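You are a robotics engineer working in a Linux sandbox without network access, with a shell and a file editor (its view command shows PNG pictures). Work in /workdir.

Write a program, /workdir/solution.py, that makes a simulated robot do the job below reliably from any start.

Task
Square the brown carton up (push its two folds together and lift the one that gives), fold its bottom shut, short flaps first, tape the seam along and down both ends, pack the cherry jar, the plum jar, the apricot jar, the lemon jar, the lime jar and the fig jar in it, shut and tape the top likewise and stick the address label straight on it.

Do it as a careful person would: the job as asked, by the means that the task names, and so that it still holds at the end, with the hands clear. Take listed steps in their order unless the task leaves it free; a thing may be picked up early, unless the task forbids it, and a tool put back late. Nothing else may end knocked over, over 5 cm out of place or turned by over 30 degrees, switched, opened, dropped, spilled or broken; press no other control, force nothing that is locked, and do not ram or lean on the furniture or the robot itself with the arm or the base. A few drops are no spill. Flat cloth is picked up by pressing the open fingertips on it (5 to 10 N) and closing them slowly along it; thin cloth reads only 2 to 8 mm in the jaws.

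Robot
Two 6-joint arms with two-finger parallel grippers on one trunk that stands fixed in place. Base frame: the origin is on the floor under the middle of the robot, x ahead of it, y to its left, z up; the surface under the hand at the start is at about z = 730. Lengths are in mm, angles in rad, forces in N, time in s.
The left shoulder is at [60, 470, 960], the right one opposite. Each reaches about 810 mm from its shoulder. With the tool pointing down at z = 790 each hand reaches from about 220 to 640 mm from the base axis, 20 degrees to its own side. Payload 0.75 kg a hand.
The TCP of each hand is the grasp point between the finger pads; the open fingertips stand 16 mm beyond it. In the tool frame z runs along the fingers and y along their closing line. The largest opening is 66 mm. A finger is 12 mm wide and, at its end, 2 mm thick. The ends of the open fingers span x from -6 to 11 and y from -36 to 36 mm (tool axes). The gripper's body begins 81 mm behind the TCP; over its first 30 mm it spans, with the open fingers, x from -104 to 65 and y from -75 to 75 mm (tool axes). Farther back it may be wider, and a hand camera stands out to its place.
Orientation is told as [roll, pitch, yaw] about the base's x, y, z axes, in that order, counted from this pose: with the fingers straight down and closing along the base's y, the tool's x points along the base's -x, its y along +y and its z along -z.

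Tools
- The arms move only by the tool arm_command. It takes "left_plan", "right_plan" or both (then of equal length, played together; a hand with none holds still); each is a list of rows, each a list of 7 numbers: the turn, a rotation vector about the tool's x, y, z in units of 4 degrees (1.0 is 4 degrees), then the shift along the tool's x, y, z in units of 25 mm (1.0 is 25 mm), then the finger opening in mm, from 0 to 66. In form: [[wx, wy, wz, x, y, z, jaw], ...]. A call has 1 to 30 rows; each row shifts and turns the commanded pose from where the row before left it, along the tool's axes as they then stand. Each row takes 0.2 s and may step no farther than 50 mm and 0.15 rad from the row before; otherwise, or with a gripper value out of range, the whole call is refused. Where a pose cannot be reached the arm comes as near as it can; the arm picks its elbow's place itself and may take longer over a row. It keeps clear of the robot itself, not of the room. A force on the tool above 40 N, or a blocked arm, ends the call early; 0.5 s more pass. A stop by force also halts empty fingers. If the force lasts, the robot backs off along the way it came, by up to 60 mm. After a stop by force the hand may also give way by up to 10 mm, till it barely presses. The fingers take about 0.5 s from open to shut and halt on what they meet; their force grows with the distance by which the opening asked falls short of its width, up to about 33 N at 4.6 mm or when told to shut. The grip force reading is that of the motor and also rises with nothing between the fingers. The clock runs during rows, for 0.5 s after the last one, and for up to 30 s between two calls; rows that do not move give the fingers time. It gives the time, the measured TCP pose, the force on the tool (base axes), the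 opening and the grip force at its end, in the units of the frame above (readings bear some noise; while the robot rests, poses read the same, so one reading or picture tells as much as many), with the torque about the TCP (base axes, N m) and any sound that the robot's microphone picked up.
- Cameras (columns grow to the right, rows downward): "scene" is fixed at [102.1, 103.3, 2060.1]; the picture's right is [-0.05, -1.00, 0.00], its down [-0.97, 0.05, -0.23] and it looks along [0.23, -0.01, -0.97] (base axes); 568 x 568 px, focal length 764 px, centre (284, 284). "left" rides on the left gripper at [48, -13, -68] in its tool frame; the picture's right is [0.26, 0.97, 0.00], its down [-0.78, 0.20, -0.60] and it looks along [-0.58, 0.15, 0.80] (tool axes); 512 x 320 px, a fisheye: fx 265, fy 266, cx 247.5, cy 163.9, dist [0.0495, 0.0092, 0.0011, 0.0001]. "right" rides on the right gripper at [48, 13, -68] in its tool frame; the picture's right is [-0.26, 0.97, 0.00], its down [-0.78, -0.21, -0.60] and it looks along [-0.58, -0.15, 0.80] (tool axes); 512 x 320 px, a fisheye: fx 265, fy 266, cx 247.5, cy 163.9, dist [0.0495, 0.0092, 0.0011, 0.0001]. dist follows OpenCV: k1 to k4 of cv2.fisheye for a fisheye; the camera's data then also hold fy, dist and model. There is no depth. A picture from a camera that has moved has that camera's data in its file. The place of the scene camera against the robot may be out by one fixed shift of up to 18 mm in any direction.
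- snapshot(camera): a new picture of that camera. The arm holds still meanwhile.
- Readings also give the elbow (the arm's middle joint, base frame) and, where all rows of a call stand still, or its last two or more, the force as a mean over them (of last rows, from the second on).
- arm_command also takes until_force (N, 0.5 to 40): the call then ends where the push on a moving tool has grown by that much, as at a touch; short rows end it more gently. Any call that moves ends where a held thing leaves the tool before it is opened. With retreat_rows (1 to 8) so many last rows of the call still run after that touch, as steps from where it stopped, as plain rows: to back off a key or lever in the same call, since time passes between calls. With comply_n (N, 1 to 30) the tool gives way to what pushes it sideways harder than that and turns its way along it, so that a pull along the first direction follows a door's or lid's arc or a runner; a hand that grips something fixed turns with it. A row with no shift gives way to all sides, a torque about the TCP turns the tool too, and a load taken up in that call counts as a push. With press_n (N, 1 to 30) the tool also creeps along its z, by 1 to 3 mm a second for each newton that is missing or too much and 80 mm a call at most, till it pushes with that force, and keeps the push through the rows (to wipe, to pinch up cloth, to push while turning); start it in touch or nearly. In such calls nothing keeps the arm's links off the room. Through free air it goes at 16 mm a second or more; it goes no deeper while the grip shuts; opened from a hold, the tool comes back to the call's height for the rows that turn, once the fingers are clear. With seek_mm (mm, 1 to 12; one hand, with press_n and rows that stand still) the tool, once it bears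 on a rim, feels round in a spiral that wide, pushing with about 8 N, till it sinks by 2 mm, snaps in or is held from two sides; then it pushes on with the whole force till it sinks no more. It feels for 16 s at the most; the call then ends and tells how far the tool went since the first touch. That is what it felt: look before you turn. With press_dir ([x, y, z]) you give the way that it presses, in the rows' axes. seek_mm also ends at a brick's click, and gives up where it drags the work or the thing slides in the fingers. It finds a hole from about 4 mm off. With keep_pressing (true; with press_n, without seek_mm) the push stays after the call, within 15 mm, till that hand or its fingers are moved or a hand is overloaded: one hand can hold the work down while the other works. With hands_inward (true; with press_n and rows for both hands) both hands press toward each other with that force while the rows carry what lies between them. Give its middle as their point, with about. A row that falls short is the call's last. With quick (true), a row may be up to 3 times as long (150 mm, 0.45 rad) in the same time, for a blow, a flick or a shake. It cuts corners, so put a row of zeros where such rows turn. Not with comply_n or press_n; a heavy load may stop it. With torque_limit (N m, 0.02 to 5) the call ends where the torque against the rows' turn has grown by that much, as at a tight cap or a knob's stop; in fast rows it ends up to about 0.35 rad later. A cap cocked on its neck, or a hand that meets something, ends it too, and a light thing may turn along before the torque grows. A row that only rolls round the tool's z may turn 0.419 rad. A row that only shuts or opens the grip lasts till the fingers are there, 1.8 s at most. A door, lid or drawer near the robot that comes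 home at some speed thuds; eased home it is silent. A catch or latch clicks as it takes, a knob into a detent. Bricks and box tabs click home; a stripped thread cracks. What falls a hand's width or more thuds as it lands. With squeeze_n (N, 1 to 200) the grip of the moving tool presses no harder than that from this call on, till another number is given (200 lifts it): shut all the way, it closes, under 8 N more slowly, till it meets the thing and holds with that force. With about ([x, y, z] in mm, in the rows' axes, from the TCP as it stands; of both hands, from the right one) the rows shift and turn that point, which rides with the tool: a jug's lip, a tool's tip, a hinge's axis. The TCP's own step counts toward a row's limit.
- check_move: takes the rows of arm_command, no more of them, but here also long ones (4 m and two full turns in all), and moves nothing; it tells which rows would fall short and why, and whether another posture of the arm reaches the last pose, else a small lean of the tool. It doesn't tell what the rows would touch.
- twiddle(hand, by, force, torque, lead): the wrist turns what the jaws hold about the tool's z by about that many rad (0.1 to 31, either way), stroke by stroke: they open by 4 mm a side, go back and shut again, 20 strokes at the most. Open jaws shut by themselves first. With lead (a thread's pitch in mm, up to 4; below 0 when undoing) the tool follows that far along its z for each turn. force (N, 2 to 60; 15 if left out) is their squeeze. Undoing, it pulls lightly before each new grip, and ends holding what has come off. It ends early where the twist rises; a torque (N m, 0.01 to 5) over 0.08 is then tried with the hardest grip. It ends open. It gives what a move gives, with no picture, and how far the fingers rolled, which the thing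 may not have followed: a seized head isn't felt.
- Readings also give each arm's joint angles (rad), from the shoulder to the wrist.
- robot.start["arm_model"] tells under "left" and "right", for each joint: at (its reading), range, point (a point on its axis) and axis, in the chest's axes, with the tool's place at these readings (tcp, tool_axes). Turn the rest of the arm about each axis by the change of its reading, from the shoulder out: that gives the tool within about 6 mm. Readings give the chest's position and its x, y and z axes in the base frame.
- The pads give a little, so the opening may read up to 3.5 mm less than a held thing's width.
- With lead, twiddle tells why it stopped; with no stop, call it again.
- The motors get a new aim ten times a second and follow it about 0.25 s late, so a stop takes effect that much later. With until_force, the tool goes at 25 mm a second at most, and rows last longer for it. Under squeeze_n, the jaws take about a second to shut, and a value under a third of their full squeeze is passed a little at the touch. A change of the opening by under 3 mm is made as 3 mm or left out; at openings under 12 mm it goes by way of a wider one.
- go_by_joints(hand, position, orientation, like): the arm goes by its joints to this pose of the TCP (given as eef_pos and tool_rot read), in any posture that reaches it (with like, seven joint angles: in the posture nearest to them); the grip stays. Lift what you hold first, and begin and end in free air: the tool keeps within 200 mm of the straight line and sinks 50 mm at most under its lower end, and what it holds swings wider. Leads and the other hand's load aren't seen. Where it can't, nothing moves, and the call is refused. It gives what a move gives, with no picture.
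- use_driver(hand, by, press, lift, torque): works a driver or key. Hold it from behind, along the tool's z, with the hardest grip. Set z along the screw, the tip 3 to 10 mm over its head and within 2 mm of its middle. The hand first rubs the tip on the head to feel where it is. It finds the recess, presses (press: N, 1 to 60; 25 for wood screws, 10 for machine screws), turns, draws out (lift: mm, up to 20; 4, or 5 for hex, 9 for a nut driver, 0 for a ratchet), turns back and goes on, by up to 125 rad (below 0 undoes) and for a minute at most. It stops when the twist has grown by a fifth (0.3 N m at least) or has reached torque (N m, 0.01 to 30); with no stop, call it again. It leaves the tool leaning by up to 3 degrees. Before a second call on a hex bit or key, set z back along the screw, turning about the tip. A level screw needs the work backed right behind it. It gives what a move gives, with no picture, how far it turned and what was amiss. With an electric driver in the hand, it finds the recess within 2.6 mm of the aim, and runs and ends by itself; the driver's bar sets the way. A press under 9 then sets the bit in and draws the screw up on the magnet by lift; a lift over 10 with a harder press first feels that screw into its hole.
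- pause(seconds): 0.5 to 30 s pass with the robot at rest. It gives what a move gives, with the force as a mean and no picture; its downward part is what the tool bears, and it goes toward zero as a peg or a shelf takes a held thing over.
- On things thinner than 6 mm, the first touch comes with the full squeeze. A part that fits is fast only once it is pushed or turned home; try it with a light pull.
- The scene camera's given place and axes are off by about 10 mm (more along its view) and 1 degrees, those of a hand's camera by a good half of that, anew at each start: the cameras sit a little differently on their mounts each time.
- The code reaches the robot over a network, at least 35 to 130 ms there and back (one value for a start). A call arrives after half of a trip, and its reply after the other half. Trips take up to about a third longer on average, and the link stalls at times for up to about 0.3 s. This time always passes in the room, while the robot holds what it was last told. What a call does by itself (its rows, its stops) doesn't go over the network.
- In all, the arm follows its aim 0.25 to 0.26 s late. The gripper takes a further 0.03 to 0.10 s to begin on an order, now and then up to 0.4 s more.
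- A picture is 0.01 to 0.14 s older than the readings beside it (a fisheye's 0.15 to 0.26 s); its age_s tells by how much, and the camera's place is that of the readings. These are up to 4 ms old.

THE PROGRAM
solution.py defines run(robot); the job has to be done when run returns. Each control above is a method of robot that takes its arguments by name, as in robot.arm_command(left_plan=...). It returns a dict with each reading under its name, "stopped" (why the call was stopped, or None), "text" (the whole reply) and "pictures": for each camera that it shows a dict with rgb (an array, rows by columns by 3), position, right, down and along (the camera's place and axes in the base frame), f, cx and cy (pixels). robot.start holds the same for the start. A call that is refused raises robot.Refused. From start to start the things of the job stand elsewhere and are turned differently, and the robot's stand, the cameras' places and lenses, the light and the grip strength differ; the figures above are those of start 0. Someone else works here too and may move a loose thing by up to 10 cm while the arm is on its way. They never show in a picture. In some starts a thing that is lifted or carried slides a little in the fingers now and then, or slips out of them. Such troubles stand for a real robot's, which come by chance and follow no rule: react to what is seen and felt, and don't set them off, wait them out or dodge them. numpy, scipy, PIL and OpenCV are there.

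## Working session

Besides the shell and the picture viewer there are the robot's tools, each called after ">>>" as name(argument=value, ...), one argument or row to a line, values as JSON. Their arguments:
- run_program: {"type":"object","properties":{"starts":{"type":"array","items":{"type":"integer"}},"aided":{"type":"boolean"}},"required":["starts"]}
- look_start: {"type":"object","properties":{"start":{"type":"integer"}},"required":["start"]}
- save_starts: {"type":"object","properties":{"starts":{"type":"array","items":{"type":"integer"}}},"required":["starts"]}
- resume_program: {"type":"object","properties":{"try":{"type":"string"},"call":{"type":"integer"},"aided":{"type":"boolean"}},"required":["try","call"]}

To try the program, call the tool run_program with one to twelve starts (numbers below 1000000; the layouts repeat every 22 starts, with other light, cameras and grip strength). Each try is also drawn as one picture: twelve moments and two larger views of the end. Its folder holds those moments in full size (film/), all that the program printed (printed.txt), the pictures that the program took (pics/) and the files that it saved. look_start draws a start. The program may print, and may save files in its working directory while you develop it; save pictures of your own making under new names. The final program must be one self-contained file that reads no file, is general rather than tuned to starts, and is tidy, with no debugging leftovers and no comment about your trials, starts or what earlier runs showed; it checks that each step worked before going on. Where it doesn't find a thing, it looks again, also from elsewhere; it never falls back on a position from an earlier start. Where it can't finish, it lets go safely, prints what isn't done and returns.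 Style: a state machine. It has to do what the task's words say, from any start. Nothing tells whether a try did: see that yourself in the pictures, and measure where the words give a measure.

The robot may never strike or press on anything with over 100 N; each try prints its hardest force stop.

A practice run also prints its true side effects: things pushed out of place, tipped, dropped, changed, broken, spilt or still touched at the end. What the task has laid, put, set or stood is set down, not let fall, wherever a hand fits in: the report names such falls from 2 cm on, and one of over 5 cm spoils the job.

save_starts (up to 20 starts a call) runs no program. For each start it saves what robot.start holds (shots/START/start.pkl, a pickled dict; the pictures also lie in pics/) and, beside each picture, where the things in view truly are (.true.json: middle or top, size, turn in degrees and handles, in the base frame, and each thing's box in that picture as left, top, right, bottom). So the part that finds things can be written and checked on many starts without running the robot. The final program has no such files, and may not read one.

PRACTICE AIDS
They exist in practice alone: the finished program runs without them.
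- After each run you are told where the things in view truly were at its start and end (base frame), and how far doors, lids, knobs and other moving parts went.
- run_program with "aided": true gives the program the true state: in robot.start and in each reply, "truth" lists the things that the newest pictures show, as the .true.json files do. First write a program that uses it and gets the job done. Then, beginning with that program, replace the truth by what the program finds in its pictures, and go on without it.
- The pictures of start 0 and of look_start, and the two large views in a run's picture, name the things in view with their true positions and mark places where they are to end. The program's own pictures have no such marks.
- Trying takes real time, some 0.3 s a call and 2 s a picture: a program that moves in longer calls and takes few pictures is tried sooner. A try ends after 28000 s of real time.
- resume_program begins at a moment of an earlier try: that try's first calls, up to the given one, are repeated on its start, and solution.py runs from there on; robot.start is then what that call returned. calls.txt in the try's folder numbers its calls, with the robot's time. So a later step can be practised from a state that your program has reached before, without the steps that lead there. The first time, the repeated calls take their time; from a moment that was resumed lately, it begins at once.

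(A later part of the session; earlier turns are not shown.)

```bash
cd /workdir; sed -n 1,400p src/f_job.py
```

```text
# ---------------------------------------------------------------- the job

SURVEY = {'left': [(0.3, 0.7, 0.8, 0.1, 1.8, -1.3), (0.6, 0.9, 0.6, 1.0, 1.6, 0.7), (0.8, 0.1, 2.1, 1.5, 0.5, 0.0),
                   (1.1, 0.3, 1.7, -0.2, 0.6, -0.9), (1.4, 0.8, 0.8, -0.6, 1.6, 0.2)],
          'right': [(1.5, 0.8, 0.9, -1.1, 1.7, -1.4), (1.3, 0.5, 1.4, -0.6, 1.8, 0.1), (1.0, -0.1, 2.3, -1.0, 0.5, -0.7),
                    (0.6, 0.0, 2.0, 1.1, 0.5, 0.0), (0.4, 0.5, 1.2, 0.2, 1.6, -1.2)]}
FLAT_PLACE = pose([392, 135, TABLE + 2.6], turn(Z, -12))  # the middle of the flat carton where both arms can square it
OPENED_PLACE = pose([384, 156, TABLE], turn(Z, -12))
FOLD_PLACE = (350, 115, 48)  # x, y and yaw at which both arms can fold the flaps of the standing carton
TAPE_PLACE = (347, 55, 30)
FLIP_PLACE = (385, 90, 12)
PACK_PLACE = (344, 2, 44)
SHUT_PLACE = (360, 54, 35)
OPEN_CARTON = Standing(*PACK_PLACE, 0, -44, -44, -44, -44, rim=TABLE + CARD + DEEP)
FLAT_HALF = vec(DEEP / 2 + FLAP, (LONG + SHORT) / 2, 0)


def near_place(p, *places):
    """Whether a jar at p stands too near to the standing carton at one of the places."""
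    offsets = [np.abs((p - (x, y, 0)) @ turn(Z, yaw))[:2] for x, y, yaw in places]
    return any(np.linalg.norm(np.maximum(offset - (LONG / 2, SHORT / 2), 0)) < 52 for offset in offsets)


def in_the_way(p, flat):
    """Whether a jar at p stands where the carton or the hands will have to be, with the flat carton's middle at flat."""
    for t in (0, 0.3, 0.6, 1):
        a, b, _ = apply(inv(blend(flat, FLAT_PLACE, t)), p)
        if abs(a) < 160 and abs(b) < 209 or t == 1 and abs(a) < 50 and abs(b) < 285:
            return True
    return near_place(p, FOLD_PLACE, TAPE_PLACE, FLIP_PLACE, PACK_PLACE)


JAR_IN_HAND = vec(2, 0, 4)
# Places in the carton: along, across and the floor's height; then the hand's heading and lean that keep it off the walls.
SLOTS = [(0, 29, 3, 232, -6), (0, -29, 3, 52, -6), (64, 33, 7, 224, -14), (64, -33, 7, 136, -14), (-64, 33, 7, -44, -14), (-64, -33, 7, 44, -14)]


def jar_hold(lid, yaw, lean):
    """The pose in which a hand holds a jar by its top, leaning toward the heading yaw."""
    R = aim(leaning(level(yaw), lean), level(yaw + 90))
    return pose(lid - 9 * Z - R @ JAR_IN_HAND, R)


def jar_paths(lid, lean, blocks):
    """The clear ways down to a jar's place with the hand leaning so."""
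    holds = [jar_hold(lid, yaw, lean) for yaw in range(0, 360, 15)]
    paths = [[shifted(backed(T, 40), 55 * Z), shifted(backed(T, 40), 25 * Z), backed(T, 30), T] for T in holds]
    return [path for path in paths if is_clear(path, blocks)]


def slot_paths(carton, side, slot):
    """The ways down to a place in the carton; the hand may come leaning, for more reach."""
    u, v, floor, yaw, lean = slot
    lid = apply(carton.T, [u, v, 0]) * (1, 1, 0) + (LID_LEVEL + floor + 1) * Z
    T, axis = jar_hold(lid, carton.yaw + yaw, lean), cross(lid - shoulder(side), Z)
    return [[shifted(about(lid, axis, tilt) @ T, 175 * Z), shifted(about(lid, axis, tilt / 3) @ T, 115 * Z), shifted(T, 60 * Z), T]
            for tilt in (0, 12, 24)]


class Job:
    tries = 0

    def __init__(self, robot):
        self.rig, self.jars, self.packed, self.carton = Traveller(robot), {}, {}, None

    def survey(self):
        rig = self.rig
        for side in SIDE:
            rig.go_by_joints(side, PARK)
        pictures = [rig.picture('scene')]
        for left, right in zip(SURVEY['left'], SURVEY['right']):
            rig.travel(66, left=vec(*left), right=vec(*right))
            pictures += [rig.picture(side) for side in SIDE]
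        rig.park()
        self.jars = calibrate(rig, pictures)
        for arm in rig.arms.values():
            arm.goal = arm.goal + arm.offset
        self.look()
        self.find_label()
        return 'make_room'

    def find_label(self):
        guess = spot_label(self.scene)
        if guess is None:
            raise Trouble('the label is not to be seen')
        traced = trace_label(self.scene, guess)
        self.label = guess if traced is None else traced
        self.rig.blocks['feeder'] = feeder_blocks(self.label)[0]

    # ------------------------------------------------------------ handling jars

    def spot_jar(self, picture, name):
        """Where a picture shows a jar: at its old place or, if it has been moved, where no other one is known to be."""
        lid = trace_lid(picture, self.jars[name])
        if lid and lid_misfit(lid[1], name) < 1.5:
            return lid[0]
        strays = [(p, colour) for p, colour in find_lids(picture) if lid_misfit(colour, name) < 1
                  and all(np.linalg.norm(p - known) > 25 for other, known in self.jars.items() if other != name)]
        return min(strays, key=lambda lid: lid_misfit(lid[1], name) + np.linalg.norm(lid[0] - self.jars[name]) / 300, default=[None])[0]

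    def pictures_of(self, place, distance=320):
        """Pictures of a place, one after another: by the scene camera and by each hand."""
        self.rig.park()
        self.scene = self.rig.picture('scene')
        yield self.scene
        for side in sorted(SIDE, key=lambda side: np.linalg.norm(place - shoulder(side))):
            yield self.rig.peek(side, place, distance)

    def find_jar(self, name):
        for picture in self.pictures_of(self.jars[name]):
            place = self.spot_jar(picture, name)
            if place is not None:
                return place
        raise Trouble(f'the {name} jar is not to be seen')

    def free_spots(self):
        return bare_spots(self.scene)

    def obstacles(self, name, carton=None):
        """What a hand must keep off when it takes the named jar."""
        jars = [Block(pose(p - 40 * Z), [0, 0, 20], JAR_RADIUS + 2) for other, p in self.jars.items() if other != name]
        return [*(carton or self.carton).parts, *feeder_blocks(self.label), *jars]

    def holds(self, lid, blocks):
        """The hands and leans with which a jar can be taken from a place."""
        ways = [(lean, jar_paths(lid, lean, blocks)) for lean in (12, 28, -28, 42, -42)]
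        return [(side, lean) for lean, paths in ways for side in ('right', 'left') if self.rig.can(side, paths, 0.2)]

    def stays_in_reach(self, lid):
        """Whether a jar can still be taken from a place when the carton stands open."""
        return bool(self.holds(lid, [*OPEN_CARTON.parts, *feeder_blocks(self.label)]))

    def follow_jars(self):
        """Note where the scene camera sees a jar that is no longer in its old place."""
        for name, old in self.jars.items():
            place = self.spot_jar(self.scene, name)
            if place is not None and 8 < np.linalg.norm(place - old) < 150:
                self.jars[name] = place

    def go_over_jar(self, name, side, lean):
        """Bring a hand over a jar and make sure that it is still there. Gives the hand's way down, or None."""
        rig, old = self.rig, self.jars[name]
        rig.park(other(side))
        path, = rig.begin(66, **{side: jar_paths(old, lean, self.obstacles(name))})
        rig.move(**{side: path[1]}, mm=20)
        seen = self.spot_jar(rig.picture(side), name)
        self.jars[name] = self.find_jar(name) if seen is None else seen
        shift = self.jars[name] - old
        if np.linalg.norm(shift) > 12:
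            return None
        if seen is None:
            rig.park(other(side))
            rig.begin(66, **{side: [path]})
            rig.move(**{side: path[1]}, mm=20)
        return [shifted(T, shift) for T in path]

    def take_jar(self, name, side, lean):
        """Lift a jar; False if it turns out to stand elsewhere."""
        rig, path = self.rig, self.go_over_jar(name, side, lean)
        if path is None:
            return False
        rig.move(**{side: path[2:]}, mm=16, hold=1)
        self.note('at jar')
        rig.grip(side, 0, hold=2)
        rig.loads[side] = [[0, 0, 17, 30]]
        rig.move(**{side: path[-2::-1]}, mm=20)
        self.note('lifted')
        if rig[side].gap < 38:
            raise Trouble(f'the {name} jar is not in the hand')
        return True

    def set_jar(self, side, path, jaw):
        rig = self.rig
        rig.move(**{side: path[1:-1]}, mm=20)
        rig.settle(side, within=2.5)
        rig.move(**{side: path[-1]}, mm=12, hold=1)
        self.note('jar down')
        held = rig[side].gap > 38
        rig.grip(side, jaw, hold=1)
        rig.loads[side] = ()
        rig.move(**{side: path[-2::-1]}, mm=22)
        if not held:
            raise Trouble('the jar has slipped out of the hand')

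    def move_jar(self, name, *wishes):
        """Stand a jar on the nearest free spot that meets the first wish that can be met; False if there is none."""
        rig, blocks = self.rig, self.obstacles(name)
        holds = self.holds(self.jars[name], blocks)
        spots = sorted((spot for spot in self.free_spots() if all(np.linalg.norm(spot - p) > 70 for other, p in self.jars.items() if other != name)),
                       key=lambda spot: np.linalg.norm(spot - self.jars[name]))
        for spot in (spot for wish in wishes for spot in spots if holds and wish(spot)):
            for side, lean in holds:
                paths = jar_paths(spot, lean, blocks)
                if rig.can(side, paths, 0.2):
                    if self.take_jar(name, side, lean):
                        self.set_jar(side, *rig.begin(**{side: paths}), jaw=62)
                        self.jars[name] = spot
                    return True
        return False

    def clear_away(self, hinders):
        """Move one jar that hinders, or that would be out of reach for packing; False if none can or need be moved."""
        self.follow_jars()
        for name, p in sorted(self.jars.items(), key=lambda jar: jar[1][1]):
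            if hinders(p) or not self.stays_in_reach(p):
                wishes = [lambda spot: not hinders(spot) and self.way_to_pack(name, spot, OPEN_CARTON, SLOTS[2:]),
                          lambda spot: not hinders(spot) and self.stays_in_reach(spot),
                          lambda spot: hinders(p) and not hinders(spot)]
                if self.move_jar(name, *wishes):
                    self.look()
                    return True
        return False

    def make_room(self):
        flat = self.carton.middle
        return 'make_room' if self.clear_away(lambda p: in_the_way(p, flat)) else 'slide'

    # ------------------------------------------------------------ setting the carton up

    def slide_paths(self, side, goal):
        """A hand's ways as it presses on its half of the flat carton and takes that to the goal."""
        s, paths = SIDE[side], []
        for lean in (5, 18, 30):
            press = tip([0, 135 * s, 7 - 2 * s], aim(leaning(-s * Y, lean), -s * X))
            path = [blend(self.carton.middle, goal, t) @ press for t in (0, 0.5, 1)]
            paths.append([shifted(path[0], 60 * Z), *path, shifted(path[-1], 50 * Z)])
        return self.rig.prefer(side, paths)

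    def slide(self):
        """Bring the flat carton to where it is squared. Beyond the right hand's reach, the left one first draws it nearer."""
        rig, flat = self.rig, self.carton.middle
        distance, angle = apart(flat, FLAT_PLACE)
        if distance < 22 and angle < 7:
            return 'square'
        both = rig.can('right', self.slide_paths('right', FLAT_PLACE), 0.2)
        sides, goal = (SIDE, FLAT_PLACE) if both else (['left'], shifted(flat, 0.6 * (FLAT_PLACE - flat)[:3, 3]))
        paths = dict(zip(sides, rig.begin(50, **{side: self.slide_paths(side, goal) for side in sides})))
        rig.move(**{side: shifted(path[1], 6 * Z) for side, path in paths.items()}, mm=18)
        rig.move(**{side: [path[1]] * 2 for side, path in paths.items()}, push=-8 * Z)
        self.note('pressed')
        rig.move(**{side: path[2:4] for side, path in paths.items()}, mm=12, deg=3, hold=1)
        self.note('slid')
        rig.move(**{side: path[4] for side, path in paths.items()}, mm=20, push=NO_PUSH)
        self.expect(Lying(*apply(goal, 75 * Y)[:2], heading(goal[:3, 0]), 2))
        self.look()
        return 'make_room'

    def square(self):
        """Push the folds together, lift the one that gives, and bend the walls well past square so that they stay.

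        The flat carton buckles only if it is pushed between its two layers. So each hand stands on the table,
        leaning such that the edge of its inner fingertip is as high as the middle of its fold.
        """
        rig, found = self.rig, self.carton.T
        gap, inward = (12, 10, 14)[self.tries % 3], -found[:3, 1]
        edges, raised = {'left': vec(0, -2, 16), 'right': vec(0, gap / 2 + 2, 16)}, dict.fromkeys(SIDE, 0)

        def hands(opening, left_in, right_in, leans=(30, 28), left_up=0, right_up=150, lift=0, tilt=0):
            frame, wall = blend(found, OPENED_PLACE, min(max(opening - 30, 0) / 45, 1)), vec(0, -cos(opening), sin(opening))
            left = (105 - left_in) * Y + left_up * wall + (2 + lift) * Z
            right = apply(about(left, X, -tilt), (right_in - 105) * Y + right_up * wall + (gap + 4) * sin(28) * Z)
            return {side: frame @ pose(point + raised[side] * Z, turn(X, -SIDE[side] * lean) @ DOWN) @ pose(-edges[side])
                    for side, point, lean in zip(SIDE, (left, right), leans)}

        def through(*stages):
            return {side: [stage[side] for stage in stages] for side in SIDE}

        def span():
            return np.linalg.norm(apply(rig['left'].at, edges['left']) - apply(rig['right'].at, edges['right']))

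        def squeeze(left, right):
            return {'left': left * inward, 'right': -right * inward}

        later = [(32, 3, 3, (32, 30), 0, 148, 5), (55, 3, 3, (42, 38), 0, 146, 8), (70, 1, 3, (52, 45), 12, 143, 8),
                 (84, -2, -2, (62, 45), 42, 141), (100, 0, 0, (68, 45), 55, 140), (120, 0, 0, (70, 45), 60, 140)]
        outside = hands(0, -14, -12)
        rig.begin({'left': 0, 'right': gap}, **{side: [[shifted(path[0], 60 * Z), *path]]
                                                for side, path in through(outside, *[hands(*stage) for stage in later]).items()})
        rig.move(**{side: shifted(T, 6 * Z) for side, T in outside.items()}, mm=15, hold=1)
        left_depth, right_depth = rig.touch_down(*SIDE)
        raised.update(left=7.5 - left_depth, right=6 - right_depth)
        self.note('down')
        rig.move(left=[hands(0, -14, -12, lift=3)['left'], hands(0, -7, -12)['left']], mm=8, hold=1)
        rig.settle('left', within=0.8)
        self.note('near')
        rig.move(left=hands(0, 20, -12)['left'], mm=5, hold=1)
        self.note('touch')
        rig.move(**through(*[hands(0, 16, -12)] * 3), push=squeeze(14, 10))
        flat = span()
        self.note(f'squeezed {flat:.0f}')
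        rig.move(**hands(0, 16, -12, tilt=11), mm=12, hold=1)
        self.note(f'lifted {span():.0f}')
        for force in (19, 24, 28):
            if flat - span() < 10:
                rig.move(left=[hands(0, 24, -12, lift=2)['left']] * 3, push=force * inward, hold=1)
                self.note(f'pushed {force} {span():.0f}')
        for stage in later:
            rig.move(**hands(*stage), mm=9, deg=4, push=squeeze(11, 11) if stage[0] < 60 else NO_PUSH)
            self.note(f'{stage[0]} {span():.0f}')
        left, right, across = rig['left'].aimed, rig['right'].aimed, OPENED_PLACE[:3, 1]
        rig.move(left=[shifted(left, 22 * across + 10 * Z), shifted(left, 90 * across + 110 * Z)], mm=25)
        rig.move(right=shifted(right, 30 * across - 35 * Z), mm=8, hold=10)
        self.note('135')
        rig.move(right=[shifted(right, b * across + z * Z) for b, z in ((20, -5), (-10, 30), (-50, 70), (-100, 110))], mm=10)
        self.expect(Lying(*OPENED_PLACE[:2, 3], heading(OPENED_PLACE[:3, 0]), 88))
        self.look()
        return 'stand'

    def stand(self):
        """Take the upper bottom flap and stand the carton on its top end."""
        rig, lying = self.rig, self.carton
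        start, yaw = lying.middle[:3, 3], lying.values[2]

        def hand(t):
            a = 90 * t
            middle = start + (FOLD_PLACE - start) * t * t
            middle[2] = TABLE + 76 * cos(a) + 131 * sin(a) + 22 * min(1, 3 * t)
            tube = pose(middle, turn(Z, yaw + (FOLD_PLACE[2] - 90 - yaw) * t * t) @ turn(Y, a))
            pitch = turn(Y, 19 - 17 * t)
            return tube @ pose([-113, lying.slope[1] / 2, 74.5], aim(pitch @ level(-8), pitch @ Z))

        path = [hand(t) for t in np.linspace(0, 1, 13)]
        path[0], path[1] = shifted(path[0], 13 * Z), shifted(path[1], 5 * Z)
        rig.begin(45, left=[[backed(path[0], 45), *path]])
        rig.move(left=path[0], mm=15, hold=1)
        self.pinch('left')
        rig.move(left=path[1:], mm=18, deg=4)
        self.note('turned')
        rig.move(left=shifted(path[-1], -24 * Z), mm=8, hold=1)
        self.note('set')
        rig.grip('left', 45, hold=1)
        rig.move(left=shifted(path[-1], 30 * Z) @ pose(0 * Z, turn(X, -18)), mm=20)
        self.expect(Standing(*FOLD_PLACE, 0, 0, 0, 0, 0, rim=TABLE + FLAP + DEEP))
        self.look()
        return 'crease'

    def pinch(self, side):
        self.rig.grip(side, 0, hold=2)
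        self.note('pinched')

    def expect(self, carton):
        self.carton = carton
        self.rig.blocks['carton'] = carton.block()

    # ------------------------------------------------------------ folding an end shut

    def crease(self):
        """Bend each short flap in between the long ones, where it keeps the carton square."""
        rig = self.rig
        for i in SHORT_FLAPS:
            carton = self.carton
            if carton.flaps[i] > 12:
                continue
            placed = Standing(*FOLD_PLACE, carton.skew / 2, *carton.flaps, rim=carton.rim)
            flaps = [carton.flap(i)] + [placed.flap(i, a) for a in (carton.flaps[i], 16, 32, 48, 35, 21)]
            path = [flap @ pose(60 * Z, DOWN) for flap in flaps]
            path, = rig.begin(40, left=either_roll([backed(path[0], 55), *path, backed(path[-1], 55)]))
            rig.move(left=path[1], mm=20, hold=1)
            self.pinch('left')
            rig.move(left=path[2:-1], mm=12, deg=4)
            rig.grip('left', 40, hold=1)
            rig.move(left=path[-1], mm=25)
            self.expect(placed.folded({i: 20}))
            self.look()
        return 'fold_short'

    def fingertip(self, i, angle, lean, along=0.0):
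        """The pose in which shut fingers bear on the outside of a flap that is at this angle."""
        inward = -self.carton.flap(i, 0)[:3, 1]
        return tip(apply(self.carton.flap(i, angle), [along, 0, 53 if i in SHORT_FLAPS else 48]), aim(leaning(inward, lean), cross(Z, inward)))

    def push_paths(self, side, i, start, last, rest, leans, along=0.0):
        """A fingertip's ways as it comes down outside a flap, pushes it in, lets it come back gently and leaves it."""
        angles, paths = (*np.linspace(max(start - 25, -35), last, 10), *np.linspace(last, rest - 22, 5)), []
        for steeper in (0, 10, 20):
            path = [self.fingertip(i, a, np.interp(a, (70, last), leans) - steeper, along) for a in angles]
            outside = shifted(path[0], max(FLAP * sin(-start) - 10, 0) * self.carton.flap(i, 0)[:3, 1])
            paths.append([shifted(outside, 50 * Z), outside, *path, shifted(path[-1], 80 * Z)])
        return self.rig.prefer(side, paths)

    def push_pair(self, flaps, last, rest, leans):
        """Push two opposite flaps in at once, so that the carton stays put."""
        rig = self.rig
        left, right = rig.begin(0, **{side: self.push_paths(side, i, self.carton.flaps[i], last, rest, leans) for side, i in zip(SIDE, flaps)})
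        for part, mm, rows in ((slice(1, 2), 20, 0), (slice(2, 12), 10, 15), (slice(12, 17), 7, 0), (slice(17, 18), 25, 0)):
            rig.move(left=left[part], right=right[part], mm=mm, hold=rows)
            self.note('pair')
        self.expect(self.carton.folded(dict.fromkeys(flaps, rest)))
        self.look()

    def fold_short(self):
        """Bend the short flaps as far as they go, so that they stay nearly level."""
        self.push_pair(SHORT_FLAPS, *((136, 78) if self.packed else (150, 82)), (45, 30))
        return 'raise_long' if self.packed else 'fold_long'

    def fold_over(self):
        """Fold the top's long flaps over the short ones, which the jars keep from being bent far enough to stay level.
```

```bash
cd /workdir; sed -n 401,759p src/f_job.py
```

```text
        The right hand takes the first long flap loosely and so deep that its inner fingertip holds the near short flap down.
        """
        rig, carton = self.rig, self.carton
        roll = [carton.flap(1, a) @ tip([-46, 0, 5], aim(leaning(X, 53), Y)) for a in np.linspace(carton.flaps[1] / 2, 48, 6)]
        hold = [self.fingertip(0, a, 25, 10) for a in (60, 100)]
        above = shifted(hold[1], 115 * Z - 10 * carton.u)
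        roll, = rig.begin(40, right=either_roll([shifted(backed(roll[0], 70), 12 * Z), shifted(roll[0], 20 * Z), *roll, backed(roll[-1], 100)]))
        rig.move(right=roll[1:3], mm=12, hold=1)
        rig.grip('right', 10, hold=1)
        self.note('caged')
        rig.begin(0, left=[[above, *hold]])
        rig.move(left=hold, mm=15, hold=1)
        self.note('held')
        rig.move(right=roll[3:6], mm=8, deg=3.5)
        self.note('28')
        rig.move(right=roll[6:-1], mm=8, deg=3.5)
        self.note('46')
        rig.move(left=above, mm=20)
        first, = rig.begin(left=self.push_paths('left', 1, 38, 94, 51, (45, 45), 20))
        rig.move(left=first[1:6], mm=15)
        self.note('taken')
        rig.grip('right', 20, hold=1)
        rig.move(right=roll[-1], mm=15)
        self.note('out')
        rig.move(left=first[6:12], mm=8)
        rig.move(left=[first[11]] * 2, push=-14 * Z)
        self.note('pinned')
        second, = rig.begin(0, right=self.push_paths('right', 3, carton.flaps[3], 98, 51, (45, 50)))
        rig.move(right=second[1], mm=20)
        rig.move(right=second[2:12], mm=10, hold=15)
        self.note('both')
        rig.move(left=first[12:17], right=second[12:17], mm=7, push=NO_PUSH)
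        rig.move(left=first[17], right=second[17], mm=25)
        self.expect(carton.folded({0: 87, 1: 51, 2: 87, 3: 51}))
        self.look()
        return 'fetch_gun'

    def roll_flap(self, i, angle):
        """The right hand's pose as it holds a long flap by its near end."""
        end = 1 if i == 1 else -1
        return self.carton.flap(i, angle) @ pose([-88 * end, 0, 56], aim(leaning(end * X, 65), -end * Y))

    def fold_long(self):
        """Roll the first long flap in while the other hand keeps the far short flap out of its way."""
        rig, carton = self.rig, self.carton
        roll = [self.roll_flap(3, a) for a in np.linspace(carton.flaps[3], 55, 5)] + [self.roll_flap(3, 72)]
        hold = [self.fingertip(0, a, lean, -10) for a, lean in ((60, 40), (100, 35))]
        rig.begin(40, right=[[backed(roll[0], 60), *roll]])
        rig.move(right=roll[0], mm=15, hold=1)
        self.pinch('right')
        rig.begin(0, left=[[shifted(hold[0], 70 * Z), *hold]])
        rig.move(left=hold, mm=15, hold=1)
        self.note('held')
        rig.move(right=roll[1:-1], mm=8, deg=3.5)
        self.note('55')
        rig.move(left=[shifted(hold[1], 25 * carton.u + 30 * Z), shifted(hold[1], 30 * carton.u + 30 * carton.v + 120 * Z)], mm=20)
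        rig.park('left')
        rig.move(right=[roll[-1], self.roll_flap(3, 50)], mm=8, deg=4)
        self.expect(Standing(*TAPE_PLACE, carton.skew, 85, carton.flaps[1], 85, 31, rim=carton.rim))
        rig.move(right=[self.roll_flap(3, 50), self.roll_flap(3, 43)], mm=12, deg=3, hold=1)
        rig.grip('right', 25, hold=1)
        rig.move(right=backed(rig['right'].aimed, 60), mm=20)
        self.look()
        return 'fold_last'

    def fold_last(self):
        rig, carton = self.rig, self.carton
        roll = [self.roll_flap(1, a) for a in (*np.linspace(carton.flaps[1], 72, 6), 38)]
        roll, = rig.begin(40, right=either_roll([backed(roll[0], 60), *roll, backed(roll[-1], 60)]))
        rig.move(right=roll[1], mm=15, hold=1)
        self.pinch('right')
        rig.move(right=roll[2:-1], mm=8, deg=4)
        rig.grip('right', 25, hold=1)
        rig.move(right=roll[-1], mm=20)
        self.expect(carton.folded({1: 31}))
        self.look()
        return 'press_long'

    def press_long(self):
        self.push_pair(LONG_FLAPS, 98, 51, (45, 50))
        return 'fetch_gun'

    # ------------------------------------------------------------ taping

    def gun_path(self, gun):
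        """From a view over the roll down to the handle; a little askew where the wrist would be at its end."""
        for askew in (0, 4, -4, 8, -8, 12, -12):
            grasp = gun @ GUN_GRASP
            grasp = about(grasp[:3, 3], Z, askew) @ grasp
            path = [shifted(grasp, 40 * gun[:3, 0] + 170 * Z), shifted(grasp, 100 * Z), shifted(grasp, 45 * Z), grasp]
            if self.rig.can('left', [path], 0.08):
                return path
        raise Trouble('the tape gun is out of reach')

    def fetch_gun(self):
        rig = self.rig
        gun = self.find_gun()
        for _ in range(3):
            rig.begin(56, left=[self.gun_path(gun)])
            gun, last = self.find_gun(close=True), gun
            if apart(gun, last)[0] < 25:
                break
        path = self.gun_path(gun)
        grasp = path[-1]
        rig.begin(left=[path[1:]])
        rig.move(left=path[2:], mm=16, hold=1)
        self.pinch('left')
        self.gun_home = grasp
        rig.move(left=shifted(grasp, 190 * Z), mm=15, hold=1)
        self.feel_gun()
        return 'aim_gun'

    def bar(self, u, v, height):
        """The pose in which the right fingers lie across the top of the carton."""
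        return self.carton.T @ tip([u + 10, v, 8 + height], turn(Z, -15) @ aim(leaning(Y, 62), X))

    def roller(self, stage):
        """The left hand's pose and its push at a stage of the roller's way; the gun yields a little in the grip."""
        u, height, slant, along, up = stage
        force, back = vec(along, 0, up), -vec(cos(slant), 0, sin(slant))
        gun = pose([u, 0, height], aim(Y, cross(Y, back)))
        hand = gun @ inv(self.gun_grip)
        torque = cross(gun[:3, 3] - hand[:3, 3], force)[1] / 1000
        return self.carton.T @ about(hand[:3, 3], Y, -GRIP_YIELD * torque) @ hand, -self.carton.T[:3, :3] @ force

    def aim_gun(self):
        self.rig.begin(left=[[self.roller(stage)[0] for part in ROLLER_WAY.values() for stage in part]])
        self.feel_gun()
        self.note('aimed')
        return 'hold_shut'

    def hold_shut(self):
        rig = self.rig
        path = [self.bar(50, 38, 85), self.bar(50, 38, 55), self.bar(50, 24, 0)]
        rig.begin(30, right=[path])
        rig.move(right=path[1], mm=20)
        rig.move(right=path[2], mm=8, push=-10 * Z)
        rig.move(right=[path[2]] * 3, push=-22 * Z, hold=1)
        self.note('held')
        return 'tape'

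    def roll(self, stages, mm):
        for stage in stages:
            hand, push = self.roller(stage)
            self.rig.move(left=between(self.rig['left'].aimed, hand, 4), push=push, mm=mm, deg=4)
            self.note(str(stage[:2]))

    def tape(self):
        rig = self.rig
        self.look(park=False)
        rig['left'].bearing = self.gun_grip[:3, 3]
        for part, stages in ROLLER_WAY.items():
            if part == 'second half':
                rig.move(right=self.bar(50, 24, 18), mm=10, push=NO_PUSH)
                rig.move(right=[self.bar(50, -50, 18), self.bar(0, -50, 18)], mm=20)
                rig.move(right=self.bar(0, -50, 0), mm=6, push=-22 * Z, hold=1)
            free = not any(stages[-1][3:])
            self.roll(stages, 16 if free else 7)
            if free and part != 'away':
                self.feel_gun()
                self.roll(stages[-1:], 16)
                rig.settle('left')
        rig['left'].bearing = np.zeros(3)
        rig.move(right=self.bar(0, -50, 70), mm=15, push=NO_PUSH)
        rig.park('right')
        self.look(park=False)
        return 'return_gun'

    def return_gun(self):
        rig, home = self.rig, self.gun_home
        rig.begin(left=[[shifted(home, 190 * Z), shifted(home, 150 * Z)]])
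        rig.move(left=shifted(home, 2 * Z), mm=12, hold=1)
        self.note('down')
        rig.grip('left', 56, hold=1)
        rig.loads['left'] = ()
        rig.move(left=shifted(home, 110 * Z), mm=25)
        self.look()
        return 'fetch_label' if self.packed else 'flip'

    # ------------------------------------------------------------ turning the carton over and packing it

    def stroke(self, side, quarter):
        """A hand's poses as it comes to a long wall, gives the carton a quarter turn toward itself and leaves it.

        The fingertips have a hold on the card only while they are nearly square to it.
        """
        s, start = SIDE[side], self.carton.values[:3]
        grip = vec(45, 0, -46) if quarter else vec(6, 0, 22)

        def hand(t, lift, half=78):
            a = 90 * (quarter + t)
            x, y, yaw = start + min(a / 90, 1) * (FLIP_PLACE - start)
            height = TABLE + 106 * sin(a) + (131 * cos(a) if a < 90 else -59 * cos(a))
            tube = pose([x, y, height + lift], turn(Z, yaw)) @ pose(-30 * sin(a) * X, turn(Y, -a))
            return tube @ pose(grip, turn(Y, 90 * (quarter + 1))) @ tip(half * s * Y, aim(leaning(-s * Y, 90 - 7 * t), s * X))

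        return [hand(0, 50, 115), hand(0, 0, 98), hand(0, 0), hand(0, 20), *[hand(t, 25) for t in np.linspace(0.125, 1, 8)],
                hand(1, -2), hand(1, 2, 98), hand(1, 50, 115)]

    def flip(self):
        """Press the long walls between both hands and turn the carton over, a quarter turn at a time."""
        rig = self.rig
        for quarter in (0, 1):
            left, right = rig.begin(48, **{side: [self.stroke(side, quarter)] for side in SIDE})
            squeeze = {side: 14 * path[2][:3, 2] for side, path in zip(SIDE, (left, right))}
            rig.move(left=left[1], right=right[1], mm=20)
            rig.move(left=left[2], right=right[2], mm=6)
            rig.move(left=[left[2]] * 3, right=[right[2]] * 3, push=squeeze, hold=1)
            self.note('squeezed')
            rig.move(left=left[3:8], right=right[3:8], mm=10, deg=5)
            self.note('turning')
            rig.move(left=left[8:12], right=right[8:12], mm=10, deg=5)
            self.note('turned')
            rig.move(left=left[12], right=right[12], mm=6, hold=1)
            self.note('down')
            rig.move(left=left[13], right=right[13], mm=6, push=NO_PUSH)
            rig.move(left=left[14], right=right[14], mm=20)
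            self.note('off')
        self.expect(Standing(*FLIP_PLACE, 0, 0, 0, 0, 0, rim=TABLE + CARD + DEEP))
        self.look()
        return 'draw_near'

    def draw(self, place, *angles):
        """Take the carton by its left long flap, bend that flap through the angles, and draw the carton to a place."""
        rig, carton = self.rig, self.carton
        angles = carton.flaps[1], *angles
        placed = Standing(*place, 0, *carton.flaps, rim=carton.rim).folded({1: angles[-1]})
        path = [flap @ pose(60 * Z, DOWN) for flap in (*(carton.flap(1, a) for a in angles), placed.flap(1))]
        path, = rig.begin(40, left=either_roll([backed(path[0], 55), *path, backed(path[-1], 55)]))
        rig.move(left=path[1], mm=20, hold=1)
        self.pinch('left')
        rig.move(left=path[2:-1], mm=12, deg=4, hold=1)
        rig.grip('left', 40, hold=1)
        rig.move(left=path[-1], mm=25)
        self.expect(placed)
        self.look()

    def draw_near(self):
        """Bring the carton to where both hands reach into it."""
        if self.clear_away(lambda p: near_place(p, *np.linspace(self.carton.values[:3], PACK_PLACE, 3))):
            return 'draw_near'
        self.draw(PACK_PLACE)
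        return 'spread'

    def spread(self):
        """Bend the top flaps outward, two opposite ones at a time, to make way for the hands."""
        rig = self.rig
        for flaps in (LONG_FLAPS, SHORT_FLAPS):
            carton, paths = self.carton, {}
            for side, i in zip(SIDE, flaps):
                outward = carton.flap(i, 0)[:3, 1]
                R = aim(leaning(-outward, 20), cross(Z, outward))
                angles = *np.linspace(carton.flaps[i] + 25, -90, 9), -65, -45, -28
                path = [tip(apply(carton.flap(i, a), np.interp(a, (-50, 25), (50, 64)) * Z), R) for a in angles]
                paths[side] = [[shifted(path[0], 50 * Z), *path, shifted(path[-1], 50 * Z)]]
            left, right = rig.begin(60, **paths)
            for part, mm, hold in ((slice(1, 2), 20, 0), (slice(2, 6), 9, 0), (slice(6, 10), 9, 3), (slice(10, 13), 9, 0), (slice(13, 14), 25, 0)):
                rig.move(left=left[part], right=right[part], mm=mm, hold=hold)
                self.note('spread')
            self.expect(carton.folded(dict.fromkeys(flaps, -44)))
            self.look()
        return 'pack'

    def way_to_pack(self, name, lid, carton, slots):
        """A hand and one of the places in the carton for a jar that stands there, or None."""
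        for lean in sorted({slot[-1] for slot in slots}, key=abs):
            paths = jar_paths(lid, lean, self.obstacles(name, carton))
            for side in (side for side in ('right', 'left') if self.rig.can(side, paths, 0.15)):
                for slot in slots:
                    if slot[-1] == lean and self.rig.can(side, slot_paths(carton, side, slot), 0.08):
                        return side, slot
        return None

    def pack(self):
        """Pack the next jar that can be had, if need be by way of a handier spot."""
        if not self.jars:
            return 'fold_short'
        self.follow_jars()
        carton, free = self.carton, [slot for slot in SLOTS if slot not in self.packed.values()]
        for name in (name for name in JARS if name in self.jars):
            way = self.way_to_pack(name, self.jars[name], carton, free)
            if way:
                side, slot = way
                if self.take_jar(name, side, slot[-1]):
                    self.set_jar(side, *self.rig.begin(**{side: slot_paths(carton, side, slot)}), jaw=55)
                    self.packed[name] = slot
                    del self.jars[name]
            if way or self.move_jar(name, lambda spot: self.way_to_pack(name, spot, carton, free)):
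                self.look()
                return 'pack'
        raise Trouble(f"out of reach: {', '.join(self.jars)}")

    def raise_long(self):
        self.draw(SHUT_PLACE, -25, -8, 12, 12, -2)
        return 'fold_over'

    # ------------------------------------------------------------ the label

    def label_place(self, side):
        """Where the label belongs: on the long flap at the side of the hand that brings it."""
        return self.carton.T @ pose([0, 34 * SIDE[side], 1])

    def label_ways(self):
        """The ways to take the label and lay it on: how well the arm follows, the hand, and its hold."""
        blocks, ways = [self.carton.parts[0], feeder_blocks(self.label)[0], ROOM[2]], []
        for side in SIDE:
            for hold in label_holds(side):
                paths = peel_path(self.label, hold), lay_path(self.label_place(side), hold)
                if is_clear(paths[0], blocks, HAND_BALLS[2:]):
                    ways.append((min(self.rig.best(side, path) for path in paths), side, hold))
        return ways

    def fetch_label(self):
        rig = self.rig
        self.find_label()
        _, side, hold = max(self.label_ways(), key=lambda way: way[0])
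        path, = rig.begin(24, **{side: [peel_path(self.label, hold)]})
        rig.move(**{side: path[1]}, mm=20)
        rig.settle(side)
        rig.picture(side)
        rig.move(**{side: path[2]}, mm=8, hold=1)
        self.pinch(side)
        rig.picture(side)
        rig.move(**{side: path[3]}, mm=6)
        self.note('peeling')
        rig.picture('scene')
        rig.move(**{side: path[4:]}, mm=8)
        self.note('peeled')
        rig.picture(side)
        rig.picture('scene')
        self.label_hand = side, hold
        return 'lay_label'

    def press_label(self, side, place, spots):
        """Press on the label with open fingertips at spots along it; they would drag it if they slid."""
        rig, path = self.rig, [place @ tip([spots[0], 0, 70], aim(leaning(-X, 25), -Y))]
        path += [shifted(path[0], place[:3, :3] @ (along - spots[0], 0, height - 70)) for along in spots for height in (12, 1)]
        path, = rig.begin(40, **{side: either_roll([*path, shifted(path[-1], 70 * Z)])})
        for above, down in zip(path[1:-1:2], path[2::2]):
            rig.move(**{side: above}, mm=15)
            rig.move(**{side: [down] * 2}, mm=6, push=-8 * Z, hold=1)
            self.note('pressed')
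            rig.move(**{side: [above] * 2}, mm=12, push=NO_PUSH)
        rig.move(**{side: path[-1]}, mm=25)

    def lay_label(self):
        rig, (side, hold) = self.rig, self.label_hand
        place = self.label_place(side)
        path, = rig.begin(**{side: [lay_path(place, hold)]})
        rig.picture('scene')
        rig.move(**{side: path[1:-1]}, mm=8, hold=1)
        self.note('laid')
        self.press_label(other(side), place, (48, 28, 8))
        rig.grip(side, 14, hold=1)
        rig.move(**{side: [path[-1], shifted(path[-1], 60 * Z)]}, mm=8)
        rig.park(side)
        self.press_label(other(side), place, (-12, -32, -50))
        self.look()
        return 'end'
```

```bash
cd /workdir; cat src/b_jars.py src/e_gun.py src/e_label.py
```

```text
# ---------------------------------------------------------------- finding the jars

JARS = ('cherry', 'plum', 'apricot', 'lemon', 'lime', 'fig')
LID_COLOURS = {'cherry': (0.72, 0.13, 0.16), 'plum': (0.40, 0.20, 0.55), 'apricot': (0.95, 0.48, 0.14),
               'lemon': (0.92, 0.78, 0.16), 'lime': (0.30, 0.58, 0.20), 'fig': (0.40, 0.25, 0.19)}
JAR_RADIUS, LID_RADIUS, JAR_HEIGHT = 24.0, 23.0, 46.0
LID_LEVEL = TABLE + JAR_HEIGHT


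def balanced(picture):
    """The picture with the table's colour made 1, 1, 1."""
    if not hasattr(picture, 'white'):
        rgb = picture.rgb[::4, ::4].reshape(-1, 3).astype(float) + 1
        pale = rgb[rgb.min(1) > 0.72 * rgb.max(1)]
        pale = pale if len(pale) > 100 else rgb
        picture.white = np.median(pale[pale.sum(1) >= np.percentile(pale.sum(1), 70)], axis=0)
    return (picture.rgb / picture.white).astype(np.float32)


def plan_view(picture, low, high, z, step):
    """The picture as it lies on a level: its colours, where it shows anything, and the points."""
    xs, ys = np.meshgrid(np.arange(low[0], high[0], step), np.arange(low[1], high[1], step), indexing='ij')
    points = np.stack([xs, ys, np.full(xs.shape, z)], -1)
    pixels = picture.project(points)
    sight = points - picture.T[:3, 3]
    steep = -sight[..., 2] > 0.42 * np.linalg.norm(sight, axis=-1)
    return picture.sample(pixels, balanced(picture)), picture.shows(pixels) & steep, points


def lid_candidates(picture, low, high, z):
    """Places where an even, coloured disc of a lid's size stands out from all that is round it."""
    step = 2.0
    colours, shown, points = plan_view(picture, low, high, z, step)
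    image = np.log(cv2.GaussianBlur(colours, (0, 0), 0.8) + 0.08)
    disc = cv2.circle(np.zeros((19, 19), np.float32), (9, 9), 9, 1.0, -1)
    disc /= disc.sum()
    mean = cv2.filter2D(image, -1, disc)
    spread = np.sqrt(np.maximum(cv2.filter2D(image * image, -1, disc) - mean * mean, 0).sum(-1))
    contrast = [np.linalg.norm(np.roll(image, np.round(14 * level(a)[:2]).astype(int), (0, 1)) - mean, axis=-1)
                for a in range(0, 360, 20)]
    score = np.percentile(contrast, 15, axis=0) / (spread + 0.04) * shown * (np.ptp(mean, axis=-1) > 0.06)
    peaks = (score == cv2.dilate(score, np.ones((15, 15), np.uint8))) & (score > 1.0)
    return points[peaks][np.argsort(-score[peaks])[:14]]


def trace_lid(picture, centre):
    """Fit the lid's rim near a guess; its near half may not show against the jar. Gives its middle and its colour, or None."""
    image = balanced(picture)
    angles = np.radians(np.arange(0, 360, 9))
    ways = np.stack([np.cos(angles), np.sin(angles), 0 * angles], -1)
    terms = np.stack([np.cos(angles), np.sin(angles), 1 + 0 * angles, np.cos(2 * angles), np.sin(2 * angles)], -1)
    radii, far = np.arange(12, 34, 0.5), ways @ unit(centre - picture.T[:3, 3]) > -0.1
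    for _ in range(3):
        pixels = picture.project(centre + ways[:, None] * radii[:, None])
        profile = picture.sample(pixels, image)
        inner = sum(np.roll(profile[:, :8].mean(1, keepdims=True), k, 0) for k in (-1, 0, 1)) / 3
        change = np.linalg.norm(profile - inner, axis=-1) / (np.linalg.norm(inner, axis=-1) + 1e-3)
        slope = cv2.GaussianBlur(np.gradient(change, axis=1), (7, 1), 1.0)
        onset = radii[np.argmax(slope / (0.12 + change) * np.exp(-0.5 * ((radii - LID_RADIUS) / 7) ** 2), axis=1), None]
        slope = np.where(np.abs(radii - onset - 1) <= 3, slope, 0)
        peak = np.maximum(slope - 0.6 * slope.max(1, keepdims=True), 1e-9)
        rim = peak @ radii / peak.sum(1) - LID_RADIUS
        seen = picture.shows(pixels[:, 24]) & (slope.max(1) > 0.006)
        weight = trust = seen * np.minimum(slope.max(1) / 0.03, 1)
        for _ in range(6):
            normal = terms.T * weight @ terms + np.diag([0.01, 0.01, 0.5, 3, 3])
            fit = np.linalg.solve(normal, terms.T * weight @ rim)
            miss = rim - terms @ fit
            weight = trust / (1 + (miss / 0.8) ** 2)
        centre = centre + vec(fit[0], fit[1], 0)
    good = seen & (np.abs(miss) < 1.3)
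    if max(good.mean(), good[far].mean() - 0.1) > 0.72 and abs(fit[2]) < 3.5 and np.hypot(*fit[:2]) < 2:
        return centre, np.median(profile[:, :6].reshape(-1, 3), axis=0)
    return None


def lid_misfit(colour, name):
    """How badly a colour fits that of a jar's lid, in any light and under any glare; under 1 it fits."""
    parts = np.column_stack([LID_COLOURS[name], np.ones(3)])
    light, glare = np.clip(np.linalg.lstsq(parts, colour, rcond=None)[0], (0.15, -0.05), (1.5, 0.75))
    miss = np.linalg.norm(parts @ (light, glare) - colour) / (np.ptp(colour) + 0.1) + 0.06 * abs(math.log(light))
    return miss / 0.27 if np.ptp(colour) > 0.04 else 9.0


def lid_name(colour):
    return min(JARS, key=lambda name: lid_misfit(colour, name))


def find_lids(picture, low=(170, -380), high=(760, 480), z=LID_LEVEL):
    """The lids that a picture shows, as (middle, colour)."""
    found = []
    for guess in lid_candidates(picture, low, high, z):
        lid = trace_lid(picture, guess)
        if lid and lid_misfit(lid[1], lid_name(lid[1])) < 1 and all(np.linalg.norm(lid[0] - other) > 20 for other, _ in found):
            found.append(lid)
    return found


def bare_spots(picture):
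    """Places on the table, at the level of a lid, where the picture shows room for a jar."""
    colours, shown, points = plan_view(picture, (190, -350), (700, 430), TABLE, 5.0)
    bare = shown & (colours.min(2) > 0.5) & (np.ptp(colours, axis=2) < 0.14)
    room = cv2.distanceTransform(np.pad(bare, 1).astype(np.uint8), cv2.DIST_L2, 5)[1:-1, 1:-1] * 5
    return points[::3, ::3][room[::3, ::3] > 44] + JAR_HEIGHT * Z


# ---------------------------------------------------------------- calibration

JOINT_DOUBT = np.radians([1.5, 0.5, 0.7, 4.0, 0.7, 5.0])
MOUNT_DOUBT = vec(5, 5, 12, 0.008, 0.008, 0.008)
SCENE_DOUBT = vec(14, 14, 24, 0.016, 0.016, 0.016)
FINGER_CORNERS = {'left': np.array([[8, -35, 16], [8, 32.5, 16]]), 'right': np.array([[8, -32.5, 16], [8, 35, 16]])}


def finger_corners(pictures):
    """The pixels of the open fingers' far corners. The fingers are what stays dark in all of a hand's pictures."""
    light = np.max([balanced(picture).max(2) for picture in pictures], axis=0)
    light = cv2.resize(cv2.GaussianBlur(light, (0, 0), 0.7), None, fx=4, fy=4, interpolation=cv2.INTER_LINEAR)
    dark = cv2.morphologyEx((light < 0.6 * np.median(light[:600, 700:1300])).astype(np.uint8), cv2.MORPH_OPEN, np.ones((3, 3)))
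    _, parts = cv2.connectedComponents(dark)
    corners = []
    for root, outward in ((parts[720:, 40:360], vec(0.6, -0.8)), (parts[720:, 1680:2000], vec(-0.6, -0.8))):
        if not root.any():
            raise Trouble('the fingers do not show in the hand camera')
        pixels = (np.argwhere(parts == np.bincount(root[root > 0]).argmax())[:, ::-1] + 0.5) / 4 - 0.5
        reach = pixels @ outward
        corners.append(pixels[reach > reach.max() - 1.5].mean(0))
    return np.array(corners)


def adjust(rig, sightings, corners, jars, noise):
    """Fit the joints' offsets, the cameras' mounts and the jars' places to (picture, jar, pixel) sightings."""
    names = list(jars)
    pictures = list(dict.fromkeys(picture for picture, _, _ in sightings))
    doubt = np.concatenate([JOINT_DOUBT, MOUNT_DOUBT] * 2 + [SCENE_DOUBT, np.full(2 * len(names), 60.0)])

    def misses(x):
        v = x * doubt
        for arm, part in zip(rig.arms.values(), v[:24].reshape(2, 12)):
            arm.offset, arm.mount = part[:6], pose(part[6:9], spin(part[9:]))
        rig.scene_shift = pose(v[24:27], spin(v[27:30]))
        for picture in pictures:
            rig.place(picture)
        places = {name: jars[name] + (*shift, 0) for name, shift in zip(names, v[30:].reshape(-1, 2))}
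        miss = [picture.project(places[name]) - pixel for picture, name, pixel in sightings]
        for picture, pixels in corners:
            side = picture.camera
            miss += list((picture.project(FINGER_CORNERS[side], MOUNT[side] @ rig[side].mount) - pixels) / 5)
        return np.array(miss), places

    def residuals(x, scale):
        miss = misses(x)[0] / scale
        size = np.linalg.norm(miss, axis=1, keepdims=True) + 1e-9
        return np.concatenate([(miss * np.sqrt(4 * np.log1p(size ** 2 / 4)) / size).ravel(), x])

    x = np.zeros(len(doubt))
    for scale in (8 * noise, 3 * noise, noise):
        x = least_squares(residuals, x, args=(scale,), max_nfev=15, ftol=1e-4).x
    miss, places = misses(x)
    return places, np.linalg.norm(miss, axis=1)


def calibrate(rig, pictures):
    """Learn the errors of both arms and of all cameras from the lids in many pictures. Gives the jars' places."""
    seen = [(picture, lid_name(colour), middle) for picture in pictures for middle, colour in find_lids(picture)]
    jars = {name: np.median([middle for _, other, middle in seen if other == name], axis=0)
            for name in JARS if sum(other == name for _, other, _ in seen) >= 2}
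    if len(jars) < 4:
        raise Trouble('too few jars in view to calibrate the arms')
    by_hand = [[picture for picture in pictures if picture.camera == side] for side in SIDE]
    corners = [(views[0], finger_corners(views)) for views in by_hand]
    jars, _ = adjust(rig, [(p, name, p.project(middle)) for p, name, middle in seen if name in jars], corners, jars, 1.0)
    for picture in pictures:
        rig.place(picture)
    lids = [(picture, name, trace_lid(picture, jars[name])) for picture in pictures for name in jars]
    sightings = [(picture, name, picture.project(lid[0])) for picture, name, lid in lids if lid]
    jars, miss = adjust(rig, sightings, corners, jars, 0.6)
    for side in SIDE:
        if sum(m < 1.5 and picture.camera == side for m, (picture, _, _) in zip(miss, sightings)) < 10:
            raise Trouble(f'too few sightings to calibrate the {side} arm')
    rig.miss = miss
    return jars


# ---------------------------------------------------------------- the tape gun
# Its frame is in the roller's middle: x away from the handle, y to the side of the roll, z along the roller.


def gun_grip(droop):
    """The gun's pose in the tool's axes when it hangs so far from square to the fingers."""
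    return pose(-4 * Z, turn(Y, -droop) @ turn(X, 180)) @ pose([182, -32, 0])


GUN_GRASP = inv(gun_grip(35))  # slanted, so that the gun's weight can turn it but little before its handle meets the hand
GUN_BALLS = np.array([[0, 0, 0, 28], [-20, 25, 0, 28], [-106, 58, 0, 58], [-200, 32, 0, 20], [-280, 32, 0, 20]], float)


def gun_load(grip):
    return np.column_stack([apply(grip, GUN_BALLS[:, :3]), GUN_BALLS[:, 3]])


GRIP_YIELD = 2.5  # degrees for each N m
BY_WALL, ON_TOP = 120.5, 14.5  # the roller's middle when it touches an end wall or the top
# The stages of taping: the roller's place along the seam and its height, the gun's slant, and the force on the roller.
# The roller would stick at the carton's edges, so at each of them it leaves the carton and lands anew.
ROLLER_WAY = {'to near end': [(-160, 40, 95, 0, 0), (-129, -55, 95, 0, 0)],
              'near end': [(-BY_WALL, -55, 95, -6, 0), (-BY_WALL, -30, 95, -6, 0), (-BY_WALL, 0, 95, -6, 0)],
              'to top': [(-126, 14, 95, 0, 0), (-116, 30, 92, 0, 0), (-95, 24, 92, 0, 0)],
              'first half': [(-95, ON_TOP, 92, 0, 1), (-93, ON_TOP, 92, 0, 6), (-70, ON_TOP, 92, 0, 8), (-10, ON_TOP, 86, 0, 8)],
              'second half': [(50, ON_TOP, 83, 0, 8), (102, ON_TOP, 80, 0, 8)],
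              'to far end': [(112, 24, 76, 0, 0), (128, 20, 62, 0, 0), (132, 4, 46, 0, 0), (128, -10, 36, 0, 0)],
              'far end': [(BY_WALL, -12, 36, 7, 0), (BY_WALL, -35, 36, 7, 0), (BY_WALL, -60, 36, 7, 0)],
              'cut': [(BY_WALL, -58, 56, 7, 0)],
              'away': [(145, -45, 54, 0, 0), (145, 70, 54, 0, 0)]}


# ---------------------------------------------------------------- the label
# Its frame is in its middle, x from the end that overhangs the feeder to the other one.

LABEL_HALF, LABEL_LEVEL = vec(57, 38), TABLE + 75


def feeder_blocks(label):
    """The feeder, and the end of the label that stands out from it."""
    return [Block(label @ pose([24, 0, -38]), [60, 61, 38]), Block(label, [*LABEL_HALF, 1])]


LABEL_TILT, LABEL_PINCH = 22, vec(-40, 0, 0)


def label_holds(side):
    """Poses, in the label's frame, in which a hand pinches the free end from its own side."""
    return [tip(LABEL_PINCH, turn(Y, LABEL_TILT) @ turn(Z, -SIDE[side] * swing) @ aim(X, up * Z)) for swing in (30, 15, 45, 60, 75, 0) for up in (1, -1)]


def peel_path(label, hold):
    before = backed(hold, 35)
    return [label @ T for T in (shifted(before, 70 * Z), before, hold, shifted(hold, vec(-8, 0, 25)), shifted(hold, vec(0, 0, 110)))]


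def lay_path(place, hold):
    """The far end of the label meets the carton first; the hand comes down about that end, and draws out."""
    arc = [about(LABEL_HALF[0] * X, Y, a) @ about(LABEL_PINCH, Y, -a) @ hold for a in (40, 22, 12, 4)]
    return [place @ T for T in (*arc, shifted(arc[-1], vec(-45, 0, 10)))]


def spot_label(picture):
    """A first guess of the label's pose: a pale oblong with a dark frame round three of its sides; or None."""
    step, reach = 3.0, 29
    colours, shown, points = plan_view(picture, (360, -400), (840, 320), LABEL_LEVEL, step)
    light = np.where(shown, np.clip(colours.min(2), 0.4, 1.3), 0.8).astype(np.float32)
    grid = np.stack(np.meshgrid(*[np.arange(-reach, reach + 1) * step] * 2, [0], indexing='ij'), -1)[:, :, 0]
    best = 0.5, None
    for yaw in range(-48, 49, 4):
        a, b, _ = np.moveaxis(grid @ turn(Z, yaw), -1, 0)
        inside = (np.abs(a) < LABEL_HALF[0] - 1) & (np.abs(b) < LABEL_HALF[1] - 1) & (a > -20)
        frame = (-20 < a) & (a < 78) & (np.abs(b) < 56) & ((a > LABEL_HALF[0] + 1) | (np.abs(b) > LABEL_HALF[1] + 1))
        score = cv2.filter2D(light, -1, (inside / inside.sum() - frame / frame.sum()).astype(np.float32))
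        if score.max() > best[0]:
            best = score.max(), pose(points[np.unravel_index(score.argmax(), score.shape)], turn(Z, yaw))
    return best[1]


def trace_label(picture, label):
    """Fit the label's edges near a guess of its pose. Gives its pose, or None if too little of them shows."""
    light = balanced(picture).min(2)
    spots = [(a, b) for a in np.linspace(-50, 50, 15) for b in (-38, 38)] + [(a, b) for a in (-57, 57) for b in np.linspace(-32, 32, 11)]
    spots = np.array([(a, b, 0) for a, b in spots])
    outward = np.sign(spots) * (np.abs(spots) == (*LABEL_HALF, 1))
    terms = np.column_stack([outward[:, :2], np.cross(spots, outward)[:, 2]])
    for reach in (12, 6, 4):
        offsets = np.linspace(-reach, reach, 41)
        pixels = picture.project(apply(label, spots[:, None] + outward[:, None] * offsets[:, None]))
        profile = cv2.GaussianBlur(picture.sample(pixels, light), (5, 1), 1.2)
        fall = np.gradient(np.maximum.accumulate(profile[:, ::-1], axis=1), axis=1)[:, ::-1]
        peak = np.maximum(fall - 0.6 * fall.max(1, keepdims=True), 1e-9)
        edge, seen = peak @ offsets / peak.sum(1), picture.shows(pixels[:, 20]) & (np.ptp(profile, axis=1) > 0.12)
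        weight = seen.astype(float)
        for _ in range(8):
            fit = np.linalg.solve(terms.T * weight @ terms + np.diag([0.01, 0.01, 10]), terms.T * weight @ edge)
            miss = edge - terms @ fit
            weight = seen / (1 + (miss / 1.0) ** 2)
        label = label @ pose([*fit[:2], 0], roll_z(fit[2]))
    good = seen & (np.abs(miss) < 2)
    return label if good[:30].sum() > 14 and good[30:].sum() > 6 else None
```

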